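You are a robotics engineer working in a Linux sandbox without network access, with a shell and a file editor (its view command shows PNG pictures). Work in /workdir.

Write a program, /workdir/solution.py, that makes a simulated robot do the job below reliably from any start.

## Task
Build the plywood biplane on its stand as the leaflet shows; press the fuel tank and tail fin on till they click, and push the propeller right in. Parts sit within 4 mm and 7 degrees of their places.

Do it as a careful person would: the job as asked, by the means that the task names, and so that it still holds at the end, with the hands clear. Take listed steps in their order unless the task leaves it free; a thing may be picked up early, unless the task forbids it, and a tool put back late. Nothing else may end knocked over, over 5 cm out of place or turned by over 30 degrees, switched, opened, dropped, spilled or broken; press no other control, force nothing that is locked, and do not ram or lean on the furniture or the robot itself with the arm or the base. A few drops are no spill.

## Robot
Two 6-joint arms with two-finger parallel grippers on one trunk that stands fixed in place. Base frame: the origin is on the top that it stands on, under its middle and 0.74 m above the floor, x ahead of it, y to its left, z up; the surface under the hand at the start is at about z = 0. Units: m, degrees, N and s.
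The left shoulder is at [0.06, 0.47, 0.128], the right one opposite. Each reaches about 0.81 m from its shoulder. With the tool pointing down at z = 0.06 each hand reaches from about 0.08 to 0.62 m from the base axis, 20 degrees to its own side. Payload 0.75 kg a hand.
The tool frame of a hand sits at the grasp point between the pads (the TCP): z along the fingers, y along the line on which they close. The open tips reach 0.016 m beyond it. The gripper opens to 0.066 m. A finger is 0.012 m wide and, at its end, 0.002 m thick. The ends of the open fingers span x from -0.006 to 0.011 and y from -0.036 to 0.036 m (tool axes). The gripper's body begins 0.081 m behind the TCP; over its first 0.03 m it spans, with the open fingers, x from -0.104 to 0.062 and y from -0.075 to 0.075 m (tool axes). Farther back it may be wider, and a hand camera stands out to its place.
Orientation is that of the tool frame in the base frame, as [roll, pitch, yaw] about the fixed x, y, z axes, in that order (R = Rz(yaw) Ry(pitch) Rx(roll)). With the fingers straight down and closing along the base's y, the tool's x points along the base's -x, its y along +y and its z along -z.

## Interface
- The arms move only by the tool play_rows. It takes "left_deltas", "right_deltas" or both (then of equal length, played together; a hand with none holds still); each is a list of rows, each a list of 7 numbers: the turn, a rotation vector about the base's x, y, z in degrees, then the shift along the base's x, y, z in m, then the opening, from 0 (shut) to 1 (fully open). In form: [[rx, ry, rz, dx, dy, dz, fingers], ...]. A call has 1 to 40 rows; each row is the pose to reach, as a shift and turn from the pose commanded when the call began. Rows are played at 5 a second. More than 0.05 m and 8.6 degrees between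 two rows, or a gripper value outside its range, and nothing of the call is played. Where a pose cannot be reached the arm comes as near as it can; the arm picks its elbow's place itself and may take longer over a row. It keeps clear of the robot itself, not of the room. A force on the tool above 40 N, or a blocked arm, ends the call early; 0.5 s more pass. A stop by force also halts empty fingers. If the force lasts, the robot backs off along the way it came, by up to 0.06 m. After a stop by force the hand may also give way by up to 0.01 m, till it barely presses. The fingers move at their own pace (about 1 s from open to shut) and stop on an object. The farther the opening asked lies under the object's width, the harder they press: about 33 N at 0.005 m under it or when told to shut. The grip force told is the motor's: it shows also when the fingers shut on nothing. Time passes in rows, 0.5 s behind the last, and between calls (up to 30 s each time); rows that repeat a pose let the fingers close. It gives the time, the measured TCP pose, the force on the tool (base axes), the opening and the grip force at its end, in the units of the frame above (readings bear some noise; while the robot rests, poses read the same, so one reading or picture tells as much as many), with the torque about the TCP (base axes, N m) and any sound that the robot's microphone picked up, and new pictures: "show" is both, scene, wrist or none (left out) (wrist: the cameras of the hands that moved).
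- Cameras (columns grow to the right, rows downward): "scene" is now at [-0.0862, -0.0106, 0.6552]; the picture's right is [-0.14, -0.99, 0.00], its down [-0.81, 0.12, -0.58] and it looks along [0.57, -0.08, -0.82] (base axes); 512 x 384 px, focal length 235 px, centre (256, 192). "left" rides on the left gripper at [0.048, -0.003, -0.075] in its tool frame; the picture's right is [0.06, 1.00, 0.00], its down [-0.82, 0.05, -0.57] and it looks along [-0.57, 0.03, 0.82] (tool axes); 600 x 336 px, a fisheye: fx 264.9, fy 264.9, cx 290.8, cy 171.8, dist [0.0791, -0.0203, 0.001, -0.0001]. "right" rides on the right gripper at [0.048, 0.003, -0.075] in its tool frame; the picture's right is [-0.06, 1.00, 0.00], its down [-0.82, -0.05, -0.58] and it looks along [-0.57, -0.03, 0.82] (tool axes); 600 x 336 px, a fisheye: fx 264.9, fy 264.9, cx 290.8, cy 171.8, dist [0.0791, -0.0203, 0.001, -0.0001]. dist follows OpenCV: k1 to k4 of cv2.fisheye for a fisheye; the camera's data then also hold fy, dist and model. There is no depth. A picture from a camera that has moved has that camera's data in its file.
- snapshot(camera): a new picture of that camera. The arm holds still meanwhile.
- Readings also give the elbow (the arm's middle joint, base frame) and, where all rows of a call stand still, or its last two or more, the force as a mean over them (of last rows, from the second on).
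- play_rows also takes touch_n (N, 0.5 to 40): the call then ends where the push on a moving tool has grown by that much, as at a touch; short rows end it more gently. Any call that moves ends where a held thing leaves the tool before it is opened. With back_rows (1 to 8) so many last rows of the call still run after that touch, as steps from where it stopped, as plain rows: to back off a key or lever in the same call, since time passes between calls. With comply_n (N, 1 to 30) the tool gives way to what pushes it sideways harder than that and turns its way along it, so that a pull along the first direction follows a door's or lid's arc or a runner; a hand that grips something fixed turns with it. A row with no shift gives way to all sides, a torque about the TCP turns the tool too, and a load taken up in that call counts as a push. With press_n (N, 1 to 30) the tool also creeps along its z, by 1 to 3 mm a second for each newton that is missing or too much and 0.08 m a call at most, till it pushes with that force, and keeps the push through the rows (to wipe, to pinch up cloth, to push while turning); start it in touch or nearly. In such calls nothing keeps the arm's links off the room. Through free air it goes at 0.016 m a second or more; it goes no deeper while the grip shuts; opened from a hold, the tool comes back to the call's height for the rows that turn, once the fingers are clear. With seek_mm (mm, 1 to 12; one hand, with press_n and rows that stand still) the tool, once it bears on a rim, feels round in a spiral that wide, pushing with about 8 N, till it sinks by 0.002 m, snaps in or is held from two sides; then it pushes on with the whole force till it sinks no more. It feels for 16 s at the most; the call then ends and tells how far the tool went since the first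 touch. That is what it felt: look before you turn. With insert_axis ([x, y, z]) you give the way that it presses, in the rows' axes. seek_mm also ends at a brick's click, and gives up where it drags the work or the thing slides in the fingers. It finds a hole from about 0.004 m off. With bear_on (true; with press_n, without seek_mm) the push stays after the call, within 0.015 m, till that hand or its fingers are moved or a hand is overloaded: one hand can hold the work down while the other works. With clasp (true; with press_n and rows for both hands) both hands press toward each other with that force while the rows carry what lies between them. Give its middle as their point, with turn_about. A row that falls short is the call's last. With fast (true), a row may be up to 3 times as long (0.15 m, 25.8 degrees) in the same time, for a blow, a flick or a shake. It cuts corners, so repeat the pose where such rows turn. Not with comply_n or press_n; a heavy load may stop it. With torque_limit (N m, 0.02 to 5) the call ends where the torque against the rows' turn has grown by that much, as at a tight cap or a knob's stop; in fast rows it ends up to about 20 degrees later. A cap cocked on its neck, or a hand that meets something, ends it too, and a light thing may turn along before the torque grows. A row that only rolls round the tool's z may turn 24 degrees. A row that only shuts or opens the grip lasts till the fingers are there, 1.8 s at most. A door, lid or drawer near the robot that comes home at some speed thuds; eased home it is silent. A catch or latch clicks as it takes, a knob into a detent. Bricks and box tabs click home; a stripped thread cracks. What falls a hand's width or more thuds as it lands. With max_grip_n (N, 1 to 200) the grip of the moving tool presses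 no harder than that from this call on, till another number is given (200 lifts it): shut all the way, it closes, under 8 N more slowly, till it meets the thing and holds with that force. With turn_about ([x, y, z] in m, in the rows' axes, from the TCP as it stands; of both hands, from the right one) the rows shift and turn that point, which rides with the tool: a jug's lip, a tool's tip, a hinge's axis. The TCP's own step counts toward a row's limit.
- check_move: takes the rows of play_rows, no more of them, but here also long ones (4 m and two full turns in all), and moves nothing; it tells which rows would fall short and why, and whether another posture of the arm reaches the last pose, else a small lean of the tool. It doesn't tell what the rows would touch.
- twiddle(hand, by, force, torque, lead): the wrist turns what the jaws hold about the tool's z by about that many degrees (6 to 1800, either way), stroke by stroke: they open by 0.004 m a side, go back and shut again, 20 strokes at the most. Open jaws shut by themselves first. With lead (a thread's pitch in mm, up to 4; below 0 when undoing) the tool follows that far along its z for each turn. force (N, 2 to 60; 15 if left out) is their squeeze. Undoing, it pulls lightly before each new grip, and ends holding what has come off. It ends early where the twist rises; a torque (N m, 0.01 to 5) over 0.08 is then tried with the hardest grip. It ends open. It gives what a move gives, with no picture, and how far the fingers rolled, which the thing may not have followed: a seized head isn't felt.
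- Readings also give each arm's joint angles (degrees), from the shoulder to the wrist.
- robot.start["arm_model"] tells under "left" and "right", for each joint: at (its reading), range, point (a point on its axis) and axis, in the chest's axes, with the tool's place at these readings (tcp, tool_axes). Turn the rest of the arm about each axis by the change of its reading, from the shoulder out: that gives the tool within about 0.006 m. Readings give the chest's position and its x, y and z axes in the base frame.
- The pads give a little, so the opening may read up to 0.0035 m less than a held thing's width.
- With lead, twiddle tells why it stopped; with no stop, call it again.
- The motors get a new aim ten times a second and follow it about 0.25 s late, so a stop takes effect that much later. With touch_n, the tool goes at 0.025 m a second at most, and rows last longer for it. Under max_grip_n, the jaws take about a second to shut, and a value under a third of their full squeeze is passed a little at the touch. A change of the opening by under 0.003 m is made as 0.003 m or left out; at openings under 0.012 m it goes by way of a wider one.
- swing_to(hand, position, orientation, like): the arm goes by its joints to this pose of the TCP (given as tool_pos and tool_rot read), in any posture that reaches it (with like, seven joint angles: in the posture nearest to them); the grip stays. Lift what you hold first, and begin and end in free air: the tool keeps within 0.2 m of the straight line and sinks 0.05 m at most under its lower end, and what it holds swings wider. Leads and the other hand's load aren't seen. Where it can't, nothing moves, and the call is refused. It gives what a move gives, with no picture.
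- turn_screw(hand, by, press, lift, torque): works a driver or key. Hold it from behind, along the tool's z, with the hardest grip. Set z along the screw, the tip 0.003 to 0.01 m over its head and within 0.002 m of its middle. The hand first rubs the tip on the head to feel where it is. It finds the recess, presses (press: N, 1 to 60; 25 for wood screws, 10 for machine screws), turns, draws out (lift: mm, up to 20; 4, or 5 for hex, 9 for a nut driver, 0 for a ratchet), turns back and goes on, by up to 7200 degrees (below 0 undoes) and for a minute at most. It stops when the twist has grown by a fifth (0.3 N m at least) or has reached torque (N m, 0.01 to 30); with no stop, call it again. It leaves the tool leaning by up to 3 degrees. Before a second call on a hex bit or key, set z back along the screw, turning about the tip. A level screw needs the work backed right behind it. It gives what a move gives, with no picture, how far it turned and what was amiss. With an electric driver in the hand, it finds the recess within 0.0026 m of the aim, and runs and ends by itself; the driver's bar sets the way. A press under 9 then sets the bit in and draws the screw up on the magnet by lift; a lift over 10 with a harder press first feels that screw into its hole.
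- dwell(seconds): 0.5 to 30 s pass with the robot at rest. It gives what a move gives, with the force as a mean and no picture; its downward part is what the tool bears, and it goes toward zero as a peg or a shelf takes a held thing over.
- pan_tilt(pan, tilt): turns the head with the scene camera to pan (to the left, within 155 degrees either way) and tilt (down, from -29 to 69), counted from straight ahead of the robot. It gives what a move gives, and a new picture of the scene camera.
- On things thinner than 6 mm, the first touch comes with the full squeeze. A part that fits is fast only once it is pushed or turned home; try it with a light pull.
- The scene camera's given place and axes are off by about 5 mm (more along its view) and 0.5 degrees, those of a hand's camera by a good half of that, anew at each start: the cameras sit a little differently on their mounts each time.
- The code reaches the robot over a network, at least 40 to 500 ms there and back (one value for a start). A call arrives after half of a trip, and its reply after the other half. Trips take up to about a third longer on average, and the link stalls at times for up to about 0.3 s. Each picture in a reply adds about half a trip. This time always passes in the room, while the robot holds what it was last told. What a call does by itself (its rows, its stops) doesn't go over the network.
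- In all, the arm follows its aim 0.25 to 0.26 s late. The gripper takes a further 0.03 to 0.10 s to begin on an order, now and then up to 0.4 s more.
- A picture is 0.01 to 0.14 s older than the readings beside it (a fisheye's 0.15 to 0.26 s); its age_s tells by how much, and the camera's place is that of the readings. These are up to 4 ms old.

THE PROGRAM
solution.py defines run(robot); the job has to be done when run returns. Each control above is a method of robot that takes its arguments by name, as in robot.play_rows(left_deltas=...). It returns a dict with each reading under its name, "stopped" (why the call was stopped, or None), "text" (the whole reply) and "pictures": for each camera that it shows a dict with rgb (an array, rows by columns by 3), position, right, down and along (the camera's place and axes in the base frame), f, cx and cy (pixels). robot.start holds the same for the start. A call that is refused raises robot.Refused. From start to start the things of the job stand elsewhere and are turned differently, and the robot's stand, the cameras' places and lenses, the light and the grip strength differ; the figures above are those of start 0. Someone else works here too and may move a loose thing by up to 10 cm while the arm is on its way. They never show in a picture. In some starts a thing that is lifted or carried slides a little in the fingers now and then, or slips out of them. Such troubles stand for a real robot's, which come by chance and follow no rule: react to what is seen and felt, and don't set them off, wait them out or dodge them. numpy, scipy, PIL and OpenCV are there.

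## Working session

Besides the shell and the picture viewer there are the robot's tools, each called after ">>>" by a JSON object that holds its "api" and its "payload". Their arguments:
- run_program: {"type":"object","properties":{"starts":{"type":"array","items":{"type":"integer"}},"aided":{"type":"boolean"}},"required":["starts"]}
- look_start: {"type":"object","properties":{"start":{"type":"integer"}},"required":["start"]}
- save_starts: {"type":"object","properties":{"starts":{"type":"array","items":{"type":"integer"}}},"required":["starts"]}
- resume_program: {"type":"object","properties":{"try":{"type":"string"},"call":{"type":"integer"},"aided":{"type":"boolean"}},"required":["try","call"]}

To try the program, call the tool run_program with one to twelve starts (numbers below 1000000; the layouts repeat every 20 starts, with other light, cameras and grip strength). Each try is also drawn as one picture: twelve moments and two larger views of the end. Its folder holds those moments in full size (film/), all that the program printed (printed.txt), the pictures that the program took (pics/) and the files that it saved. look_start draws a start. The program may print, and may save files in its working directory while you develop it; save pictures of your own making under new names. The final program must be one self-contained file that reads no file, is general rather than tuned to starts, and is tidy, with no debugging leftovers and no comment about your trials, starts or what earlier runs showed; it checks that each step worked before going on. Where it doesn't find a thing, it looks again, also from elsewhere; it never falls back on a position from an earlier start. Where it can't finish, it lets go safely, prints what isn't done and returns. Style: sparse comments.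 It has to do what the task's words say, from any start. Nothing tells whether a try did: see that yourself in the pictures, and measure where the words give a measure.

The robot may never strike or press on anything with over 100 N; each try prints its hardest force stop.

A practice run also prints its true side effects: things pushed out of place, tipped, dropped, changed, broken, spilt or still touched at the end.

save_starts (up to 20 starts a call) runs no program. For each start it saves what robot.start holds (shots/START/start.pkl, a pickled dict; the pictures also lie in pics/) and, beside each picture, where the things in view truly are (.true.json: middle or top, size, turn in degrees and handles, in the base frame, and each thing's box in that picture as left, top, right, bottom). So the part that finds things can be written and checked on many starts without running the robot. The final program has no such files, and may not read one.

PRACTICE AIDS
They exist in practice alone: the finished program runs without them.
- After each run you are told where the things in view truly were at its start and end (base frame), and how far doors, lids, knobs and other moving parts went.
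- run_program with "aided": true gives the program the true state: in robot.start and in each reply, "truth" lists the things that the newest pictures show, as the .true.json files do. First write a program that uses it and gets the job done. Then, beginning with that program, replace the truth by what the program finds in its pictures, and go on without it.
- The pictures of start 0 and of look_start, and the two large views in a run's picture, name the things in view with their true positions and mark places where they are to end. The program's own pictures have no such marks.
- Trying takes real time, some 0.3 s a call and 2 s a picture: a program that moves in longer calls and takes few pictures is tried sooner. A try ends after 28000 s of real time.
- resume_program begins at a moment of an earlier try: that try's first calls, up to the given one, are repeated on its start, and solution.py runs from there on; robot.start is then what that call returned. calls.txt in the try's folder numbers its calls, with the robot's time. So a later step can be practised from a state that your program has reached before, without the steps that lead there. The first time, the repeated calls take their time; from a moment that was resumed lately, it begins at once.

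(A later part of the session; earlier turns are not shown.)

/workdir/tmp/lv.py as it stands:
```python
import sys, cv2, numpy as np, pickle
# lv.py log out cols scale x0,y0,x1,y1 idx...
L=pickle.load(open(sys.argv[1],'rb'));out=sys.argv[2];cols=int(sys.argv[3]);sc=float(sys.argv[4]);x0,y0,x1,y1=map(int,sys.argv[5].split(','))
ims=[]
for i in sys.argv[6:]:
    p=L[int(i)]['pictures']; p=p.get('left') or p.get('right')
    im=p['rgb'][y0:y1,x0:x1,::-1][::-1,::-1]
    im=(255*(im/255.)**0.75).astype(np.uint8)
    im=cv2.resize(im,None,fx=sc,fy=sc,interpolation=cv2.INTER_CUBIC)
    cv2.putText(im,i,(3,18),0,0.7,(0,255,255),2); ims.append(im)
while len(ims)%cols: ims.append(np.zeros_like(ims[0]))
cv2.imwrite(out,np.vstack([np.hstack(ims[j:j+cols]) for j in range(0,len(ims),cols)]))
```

View /workdir/tmp/o.png

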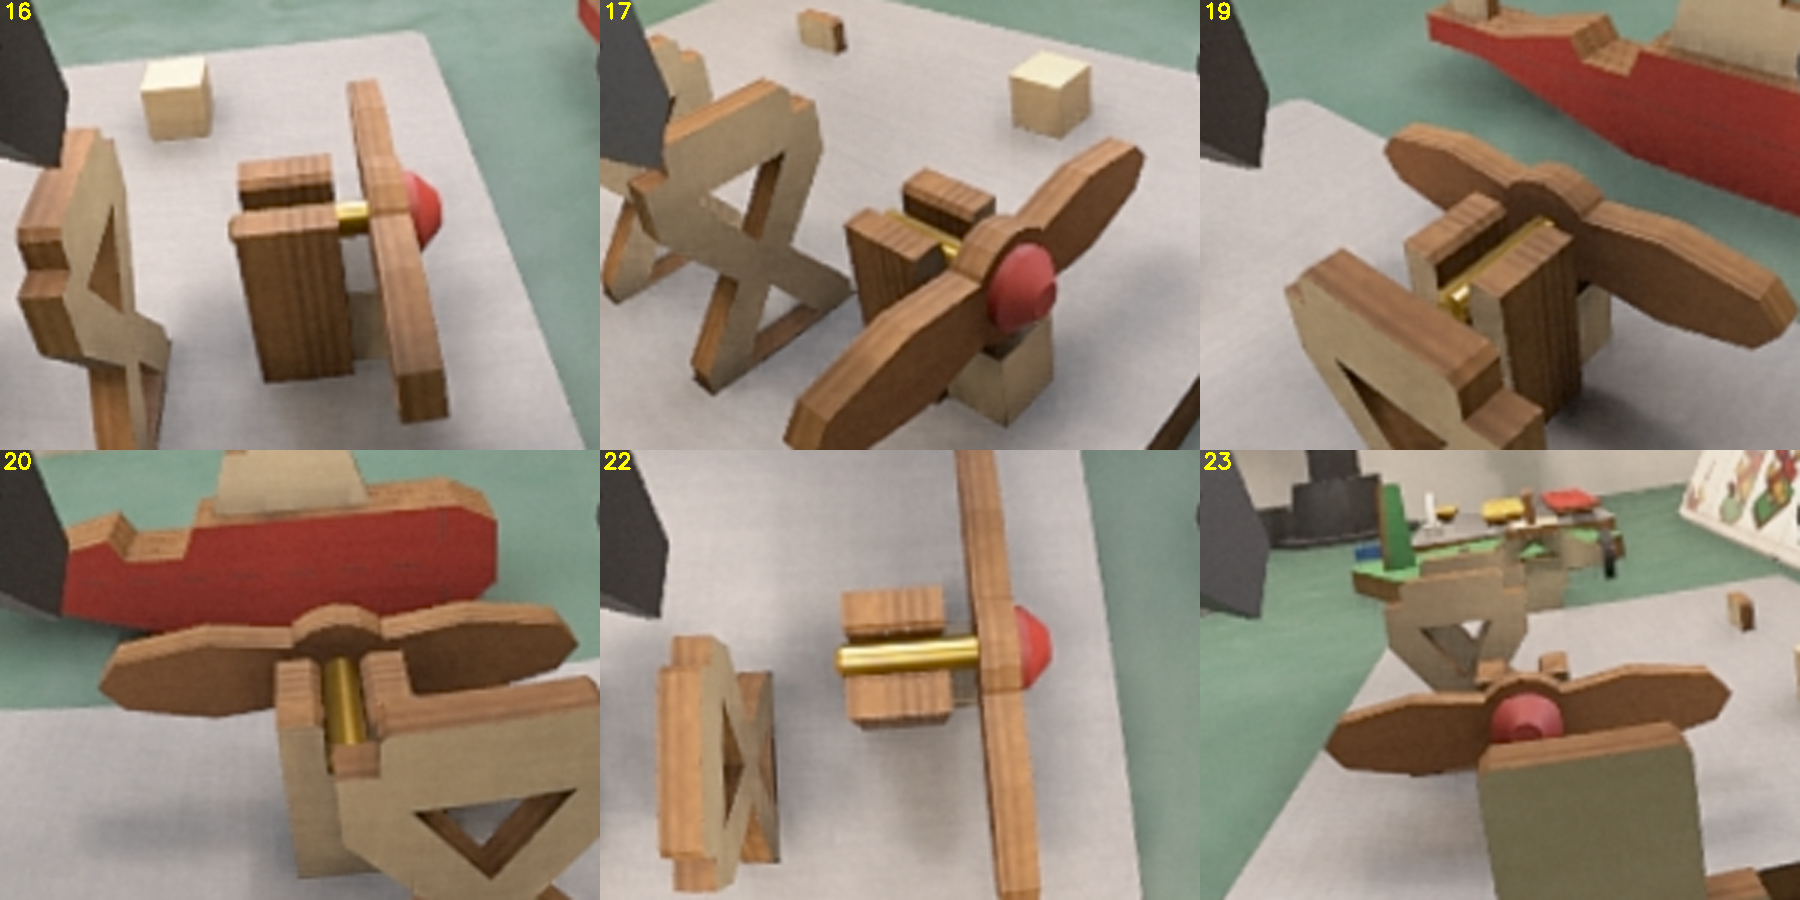

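```bash
mkdir -p /workdir/src; cd /workdir/src; cat > a_kin.py <<'E'
"""Builds the plywood biplane on its stand.

The edges of known shapes are fitted to the pictures; one filter holds the poses of all things and the
errors of the arms. Grips, hand-overs and paths are planned on that model.
"""
import cv2
import numpy as np
from scipy.spatial import ConvexHull
from scipy.spatial.transform import Rotation

MM, DEG = 1e-3, np.pi / 180
X, Y, Z = np.eye(3)
norm = np.linalg.norm


class Trouble(Exception):
    pass


# ---------------------------------------------------------------- poses and arm kinematics

def rx(a):
    c, s = np.cos(a), np.sin(a)
    return np.array([[1, 0, 0], [0, c, -s], [0, s, c]])


def ry(a):
    c, s = np.cos(a), np.sin(a)
    return np.array([[c, 0, s], [0, 1, 0], [-s, 0, c]])


def rz(a):
    c, s = np.cos(a), np.sin(a)
    return np.array([[c, -s, 0], [s, c, 0], [0, 0, 1]])


def turn(w):
    return Rotation.from_rotvec(w).as_matrix()


def rotvec(R):
    return Rotation.from_matrix(R).as_rotvec()


def skew(v):
    return np.array([[0, -v[2], v[1]], [v[2], 0, -v[0]], [-v[1], v[0], 0]])


def unit(v):
    return v / (norm(v) + 1e-12)


def pose(R=None, p=(0, 0, 0)):
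    T = np.eye(4)
    T[:3, 3] = p
    if R is not None:
        T[:3, :3] = R
    return T


def inv(T):
    return pose(T[:3, :3].T, -T[:3, 3] @ T[:3, :3])


def apply(T, p):
    return p @ T[:3, :3].T + T[:3, 3]


def shifted(T, d):
    return pose(T[:3, :3], T[:3, 3] + d)


def nudged(T, x):
    return pose(turn(x[3:]) @ T[:3, :3], T[:3, 3] + x[:3])


def between(A, B):
    """The shift and turn that lead from A to B."""
    return np.r_[B[:3, 3] - A[:3, 3], rotvec(B[:3, :3] @ A[:3, :3].T)]


def about(p):
    """Takes a small shift and turn about p to the same motion about the origin."""
    A = np.eye(6)
    A[:3, 3:] = skew(p)
    return A


def spread(shift, angle):
    """A covariance from standard deviations in mm and degrees."""
    return np.diag(np.r_[np.ones(3) * shift * MM, np.ones(3) * angle * DEG] ** 2)


SHOULDER = {'left': np.array([.06, .47, .128]), 'right': np.array([.06, -.47, .128])}
UPPER_ARM, FOREARM, WRIST_TO_TCP = np.array([.05955, 0, .3]), .3, .1998
LOWEST, HIGHEST = np.array([-130, -75, 21, -165, 10, -165]) * DEG, np.array([130, 66, 160, 165, 120, 165]) * DEG
DOWN = np.diag([-1., 1, -1])


def chain(side, q):
    """The tool's pose, and a point on each joint's axis with its direction."""
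    s = SHOULDER[side]
    R0 = rz(q[0])
    elbow = s + R0 @ ry(q[1]) @ UPPER_ARM
    R2 = R0 @ ry(q[1] + q[2])
    wrist = elbow + R2[:, 2] * FOREARM
    R4 = R2 @ rz(q[3]) @ ry(q[4])
    T = pose(R4 @ rz(q[5]), wrist + R4[:, 2] * WRIST_TO_TCP)
    return T, np.array([s, s, elbow, wrist, wrist, wrist]), np.array([Z, R0[:, 1], R0[:, 1], R2[:, 2], R4[:, 1], R4[:, 2]])


def fk(side, q):
    return chain(side, q)[0]


def ik(side, T):
    """Joint angles for a pose; beyond its reach the arm is stretched."""
    d = T[:3, 3] - T[:3, 2] * WRIST_TO_TCP - SHOULDER[side]
    upper, offset = norm(UPPER_ARM), np.arctan2(UPPER_ARM[0], UPPER_ARM[2])
    bend = np.arccos(min(max((d @ d - upper ** 2 - FOREARM ** 2) / (2 * upper * FOREARM), -1), 1))
    q0 = np.arctan2(d[1], d[0])
    q1 = np.arctan2(np.hypot(d[0], d[1]), d[2]) - np.arctan2(FOREARM * np.sin(bend), upper + FOREARM * np.cos(bend)) - offset
    M = (rz(q0) @ ry(q1 + bend + offset)).T @ T[:3, :3]
    return np.array([q0, q1, bend + offset, np.arctan2(M[1, 2], M[0, 2]),
                     np.arctan2(np.hypot(M[0, 2], M[1, 2]), M[2, 2]), np.arctan2(M[2, 1], -M[2, 0])])


def gravity_torques(side, q):
    T, points, axes = chain(side, q)
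    masses = [(1, .9, points[1] * .25 + points[2] * .75), (2, .7, points[2] * .4 + points[3] * .6),
              (5, .8, points[3] + T[:3, 2] * .09 - T[:3, 0] * .01)]
    return sum((np.cross(c - points, -9.81 * m * Z) * axes).sum(1) * (np.arange(6) <= j) for j, m, c in masses)
E
cat > b_geo.py <<'E'
from a_kin import *
# ---------------------------------------------------------------- shapes

# name: colour when lit from above beside the mat's, and the range of its shades
COLOURS = {'mat': ((109, 135, 112), .45, 1.35), 'edge': ((128, 86, 56), .3, 1.6), 'ply': ((208, 182, 138), .33, 1.5),
           'grey': ((165, 157, 150), .5, 1.45), 'green': ((112, 175, 104), .35, 1.4), 'yellow': ((212, 159, 48), .55, 1.5),
           'red': ((159, 53, 42), .4, 1.5), 'white': ((232, 224, 212), .42, 1.5), 'blue': ((74, 118, 172), .25, 1.5),
           'dark': ((66, 61, 58), .15, 1.6), 'brass': ((150, 112, 45), .3, 1.8)}
MATERIALS = list(COLOURS)
MAT, DARK = MATERIALS.index('mat'), MATERIALS.index('dark')


class Prism:
    """An outline with holes (in mm), drawn out along an axis. Quiet ones only hide and block."""

    def __init__(self, axis, lo, hi, rings, cap, side='edge', quiet=False):
        self.order = {'x': [1, 2, 0], 'y': [0, 2, 1], 'z': [0, 1, 2]}[axis]
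        self.back, self.quiet, self.rings = np.argsort(self.order), quiet, []
        for k, ring in enumerate(rings):
            p = np.array(ring, float) * MM
            area = np.sum(p[:, 0] * np.roll(p[:, 1], -1) - p[:, 1] * np.roll(p[:, 0], -1))
            self.rings.append(p if (area > 0) == (k == 0) else p[::-1])
        self.a = np.vstack(self.rings)
        self.e = np.vstack([np.roll(p, -1, 0) - p for p in self.rings])
        self.n = np.c_[self.e[:, ::-1] * [1, -1] / norm(self.e, axis=1)[:, None], np.zeros(len(self.e))]
        self.span = np.array([[*self.a.min(0), lo * MM], [*self.a.max(0), hi * MM]])
        self.box = self.span[:, self.back]
        self.normals = np.vstack([self.n, -Z, Z])[:, self.back]
        self.materials = np.array([MATERIALS.index(m) for m in [side] * len(self.n) + [cap] * 2])

    def inside(self, p):
        y = p[:, 1:2] - self.a[:, 1]
        crossed = (y >= 0) != (y >= self.e[:, 1])
        return (crossed & (p[:, :1] < self.a[:, 0] + y * self.e[:, 0] / (self.e[:, 1] + 1e-15))).sum(1) % 2 == 1

    def hit(self, o, d):
        """Distance and face for rays from o along d."""
        o, d = o[self.order], d[:, self.order] + 1e-12
        near, far = np.sort((self.span[:, 2:] - o[2]) / d[:, 2], axis=0)
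        w = self.a - o[:2]
        facing = d[:, :1] * self.e[:, 1] - d[:, 1:2] * self.e[:, 0] + 1e-18
        t = (w[:, 0] * self.e[:, 1] - w[:, 1] * self.e[:, 0]) / facing
        u = (w[:, 0] * d[:, 1:2] - w[:, 1] * d[:, :1]) / facing
        t[(facing > 0) | (u < 0) | (u > 1) | (t < np.maximum(near, 0)[:, None]) | (t > far[:, None])] = np.inf
        cap = (near > 0) & self.inside(o[:2] + d[:, :2] * near[:, None])
        return np.where(cap, near, t.min(1)), np.where(cap, len(self.n) + (d[:, 2] < 0), t.argmin(1))

    def distance(self, p):
        p = p[:, self.order]
        w = p[:, None, :2] - self.a
        u = np.clip((w * self.e).sum(2) / (self.e ** 2).sum(1), 0, 1)
        flat = np.sqrt(((w - u[..., None] * self.e) ** 2).sum(2).min(1)) * np.where(self.inside(p), -1, 1)
        along = np.maximum(self.span[0, 2] - p[:, 2], p[:, 2] - self.span[1, 2])
        return np.hypot(np.maximum(flat, 0), np.maximum(along, 0)) + np.minimum(np.maximum(flat, along), 0)

    def edges(self):
        """Rows of start, end and the normals of the two faces that meet there."""
        rows, k, (lo, hi) = [], 0, self.span[:, 2]
        for ring in self.rings:
            n = self.n[k:k + len(ring)]
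            k += len(ring)
            for i, (p, q) in enumerate(zip(ring, np.roll(ring, -1, 0))):
                rows += [[[*p, lo], [*q, lo], n[i], -Z], [[*p, hi], [*q, hi], n[i], Z], [[*p, lo], [*p, hi], n[i], n[i - 1]]]
        return np.array(rows)[:, :, self.back]


class Hull:
    """The convex body round some points (in mm)."""

    def __init__(self, points, material, quiet=True):
        self.hull, self.quiet = ConvexHull(np.array(points, float) * MM), quiet
        planes = np.unique(self.hull.equations.round(7), axis=0)
        self.normals, self.offsets = planes[:, :3], planes[:, 3]
        self.materials = np.full(len(planes), MATERIALS.index(material))
        self.box = np.array([self.hull.min_bound, self.hull.max_bound])

    def hit(self, o, d):
        facing = d @ self.normals.T + 1e-15
        t = -(self.normals @ o + self.offsets) / facing
        enter, leave = np.where(facing < 0, t, -np.inf), np.where(facing > 0, t, np.inf).min(1)
        near = enter.max(1)
        return np.where((near > 0) & (near < leave), near, np.inf), enter.argmax(1)

    def distance(self, p):
        return (p @ self.normals.T + self.offsets).max(1)

    def edges(self):
        h, n = self.hull, self.hull.equations[:, :3]
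        return np.array([[*h.points[np.delete(h.simplices[i], k)], n[i], n[j]]
                         for i, row in enumerate(h.neighbors) for k, j in enumerate(row) if i < j and n[i] @ n[j] < .9999])


def along_edges(lines, step):
    length = norm(lines[:, 1] - lines[:, 0], axis=1)
    count = np.maximum(np.round(length / step), 1).astype(int)
    which = np.repeat(np.arange(len(count)), count)
    u = np.concatenate([(np.arange(c) + .5) / c for c in count])[:, None]
    return which, lines[which, 0] * (1 - u) + lines[which, 1] * u, (length / count)[which]


class Shape:
    def __init__(self, *pieces, step=4 * MM):
        self.pieces = pieces
        self.boxes = np.array([p.box for p in pieces])
        self.lo, self.hi = self.boxes[:, 0].min(0), self.boxes[:, 1].max(0)
        self.mid, self.radius = (self.lo + self.hi) / 2, norm(self.hi - self.lo) / 2
        lines = np.vstack([p.edges() for p in pieces])
        self.corners = np.unique(lines[:, :2].reshape(-1, 3), axis=0)
        self.skin = np.vstack([self.corners, along_edges(lines[norm(lines[:, 1] - lines[:, 0], axis=1) > step * 1.2], step)[1]])
        shown = np.concatenate([np.full(len(p.edges()), not p.quiet) for p in pieces])
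        self.lines = lines[shown] if shown.any() else lines[:1]
        self.line, self.p, self.gap = along_edges(self.lines, 1.2 * MM)
        a, b, self.n1, self.n2 = self.lines[self.line].transpose(1, 0, 2)
        self.t = (b - a) / norm(b - a, axis=1)[:, None]
        self.crease = (self.n1 * self.n2).sum(1) < .75

    def nearest(self, p, limit):
        """The least distance of the points, if it is under the limit."""
        p = p[((p > self.lo - limit) & (p < self.hi + limit)).all(1)]
        for piece in self.pieces if len(p) else ():
            near = p[((p > piece.box[0] - max(limit, 0)) & (p < piece.box[1] + max(limit, 0))).all(1)]
            if len(near):
                limit = min(limit, piece.distance(near).min())
        return limit


def gap(first, second, limit):
    """The least distance between two lists of (shape, pose), if it is under the limit."""
    for a, A in first:
        centre = apply(A, a.mid)
        for b, B in second:
            local = (centre - B[:3, 3]) @ B[:3, :3]
            if norm(np.maximum(np.maximum(b.lo - local, local - b.hi), 0)) < a.radius + limit:
                M = inv(B) @ A
                limit = a.nearest(apply(inv(M), b.skin), b.nearest(apply(M, a.skin), limit))
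    return limit


def cast(bodies, o, d):
    """First hits of rays on (shape, pose) pairs or the table: distance, body, face, material, normal."""
    t = np.where(d[:, 2] < -1e-3, -o[2] / np.minimum(d[:, 2], -1e-3), 9.)
    body, face, material = np.full(len(d), -1), np.zeros(len(d), int), np.full(len(d), MAT)
    normal = np.tile(Z, (len(d), 1))
    for i, (shape, T) in enumerate(bodies):
        c = apply(T, shape.mid) - o
        some = np.flatnonzero(c @ c - np.maximum(d @ c, 0) ** 2 < shape.radius ** 2)
        if not len(some):
            continue
        start, way = (o - T[:3, 3]) @ T[:3, :3], d[some] @ T[:3, :3]
        over = np.ascontiguousarray(1 / (way.T + 1e-12))
        for j, piece in enumerate(shape.pieces):
            t0, t1 = (piece.box - start)[..., None] * over
            k = np.flatnonzero(np.maximum(np.minimum(t0, t1).max(0), 0) < np.minimum(np.maximum(t0, t1).min(0), t[some]) + 1e-9)
            if len(k):
                far, f = piece.hit(start, way[k])
                first = far < t[some[k]]
                k, f = some[k[first]], f[first]
                t[k], body[k], face[k] = far[first], i, (i + 1) * 10000 + j * 100 + f
                material[k], normal[k] = piece.materials[f], piece.normals[f] @ T[:3, :3].T
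    return t, body, face, material, normal
E
cat > c_parts.py <<'E'
from b_geo import *
# ---------------------------------------------------------------- the kit (mm; x along the span, y to the tail, z up)

def rect(w, h, x=0, y=0):
    return [(x - w / 2, y - h / 2), (x + w / 2, y - h / 2), (x + w / 2, y + h / 2), (x - w / 2, y + h / 2)]


def rounded(w, h, r, y=0, steps=3):
    return [(sx * (w / 2 - r) + r * np.cos(a), y + sy * (h / 2 - r) + r * np.sin(a))
            for k, (sx, sy) in enumerate([(1, 1), (-1, 1), (-1, -1), (1, -1)]) for a in (k + np.arange(steps + 1) / steps) * np.pi / 2]


def disc(r, steps, y):
    return [(r * np.cos(a), y + r * np.sin(a)) for a in np.arange(steps) * 2 * np.pi / steps]


def mirrored(half):
    return half + [(-x, y) for x, y in half[::-1] if x]


def tab(a, b, top):
    return [(a, top - 1.25), (a + 1.25, top), (b - 1.25, top), (b, top - 1.25)]


def block(x, y, z, material='dark'):
    return Hull([(a, b, c) for a in x for b in y for c in z], material)


def wing(span, chord, corner, colour):
    slots = [rect(SLOT, 20), rect(SLOT, 26, 78), rect(SLOT, 26, -78)]
    return Shape(Prism('z', 0, 6, [rounded(span, chord, corner), *slots], colour))


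def finger(sign):
    blade = [(x, sign * y, z) for x, y, z in [(-.5, 0, 16), (9, 0, 16), (9, 1.8, 16), (-.5, 1.8, 16),
                                              (-18.5, 5.2, -37), (21, 5.2, -37), (21, 20.5, -37), (-18.5, 20.5, -37)]]
    knuckle = [(x, sign * y, z) for x, z in [(-19, -37), (22, -37), (29, -43), (30, -52), (25, -60), (22, -82), (-22, -82), (-26, -58)] for y in (5.5, 24)]
    return Shape(Hull(blade, 'dark', quiet=False), Hull(knuckle, 'dark'))


SLOT = 6.1
BLADE = [(0, 0), (5, 1.35), (8.3, 4), (22, 2), (38, 5), (42, 10), (38, 15), (22, 18), (8.3, 16), (5, 18.65), (0, 20)]
SHAPES = {
    'stand': Shape(Prism('z', 0, 18, [rounded(124, 184, 14), rect(24.2, SLOT, 0, -26)], 'green'),
                   Prism('x', -6, 6, [[(60, 18), (82, 18), (77, 82), (65, 82)]], 'green')),
    'wing board': Shape(Prism('z', 0, 16, [rounded(260, 200, 6)], 'grey')),
    'fuselage board': Shape(Prism('z', 0, 16, [rounded(250, 190, 6)], 'grey'),
                            Prism('x', 76, 90, [[(-40, 16), (-20, 16), (-20, 50), (-26, 50), (-26, 40), (-34, 40), (-34, 50), (-40, 50)]], 'ply', quiet=True),
                            block((93, 105), (-36, -24), (16, 33), 'ply'), block((-54, -34), (49, 55), (16, 29), 'ply'),
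                            block((45, 61), (44, 60), (16, 33), 'ply')),
    'leaflet': Shape(Prism('x', -210, 210, [[(-96, 0), (96, 0), (70, 265), (60, 265)]], 'white', 'white'), step=15 * MM),
    'undercarriage': Shape(
        Prism('y', -3, 3, [mirrored([(12, 0), (12, 12), (17, 12), (17, 23), (38, 23), (38, 33), (13.4, 46)]), [(-15.4, 31), (15.4, 31), (0, 40.3)]], 'ply'),
        Prism('z', 46, 52, [rounded(30, 36, 3.2, steps=2)], 'ply'),
        Prism('x', -3, 3, [[(-10, 52), *tab(-10, 10, 71), (10, 52)]], 'ply'),
        *[Prism('x', x, x + 6, [disc(15, 20, 28)], 'dark', 'dark') for x in (38, -44)],
        *[Prism('x', x, x + 2, [disc(5, 8, 28)], 'red', quiet=True) for x in (44, -46)]),
    'lower wing': wing(204, 42, 17, 'yellow'),
    'upper wing': wing(240, 48, 20.5, 'red'),
    'fuselage': Shape(
        Prism('x', -9.25, 9.25, [[(-83.5, 28.7), (-72.8, 34.7), (-2.9, 34.7), (1.1, 25.7), (17.1, 25.7), (21.1, 32.7), (49.2, 25.7), (83.2, 25.7),
                                  (83.2, 16), (58, 16), (1.5, 0), (-61.5, 0), (-74.8, 2), (-83.5, 9.8)]], 'red'),
        Prism('x', -3, 3, [[(-50.5, 34.7), (-45, 51.9), (-38.9, 51.9), *tab(-38.9, -18.9, 70), (-18.9, 51.9), (-12.8, 51.9), (-7.2, 34.7)]], 'ply'),
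        Prism('x', -3, 3, [[(60.1, 25.7), *tab(60.1, 76.1, 43.7), (76.1, 25.7)]], 'ply')),
    'strut': Shape(Prism('x', -3, 3, [mirrored([(11.8, 0), (13, 1.2), (13, 6), (18, 6), (18, 16.5), (6, 32), (18, 47.5), (18, 58), (13, 58), (13, 62.8), (11.8, 64)]),
                                      [(-10, 51.8), (10, 51.8), (0, 37)], [(-10, 12.2), (10, 12.2), (0, 27)]], 'ply')),
    'tailplane': Shape(Prism('z', 0, 6, [mirrored([(9.2, -17), (40, -1), (44, 7), (40, 17)]), rect(SLOT, 16)], 'yellow')),
    'tank': Shape(Prism('z', 0, 12.8, [rounded(20, 36, 6.5), rect(SLOT, 20)], 'blue', 'blue')),
    'fin': Shape(Prism('z', 0, 12.9, [rounded(16, 28, 3, -1.2, 2), rect(SLOT, 16, 0, -1.2)], 'white', 'white'),
                 Prism('x', -3, 3, [[(-13.9, 12.9), (1.9, 41), (10.9, 42.8), (15.8, 35.8), (12.7, 12.9)]], 'white', 'white')),
    'propeller': Shape(Prism('y', -11.5, -5.5, [mirrored(BLADE)], 'edge'), Prism('y', -5.5, 17, [disc(3, 12, 10)], 'brass', 'brass'),
                       Hull([(x, y, z) for r, y in ((8, -11.5), (7, -14), (3, -17.5)) for x, z in disc(r, 10, 10)], 'red')),
}
FINGERS = finger(1), finger(-1)
PALM = Shape(block((-26, 26), (-76, 76), (-112, -81)), block((-30, 30), (-30, 30), (-200, -112)),
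             block((-105, -26), (-26, 26), (-135, -72)), block((26, 63), (-14, 14), (-95, -76)), step=8 * MM)
E
cd /workdir; python tmp/lv.py runs/005_start0/log.pkl tmp/o.png 3 1 0,0,600,336 1 10 11 12 47 55
```

```text
(no output)
```

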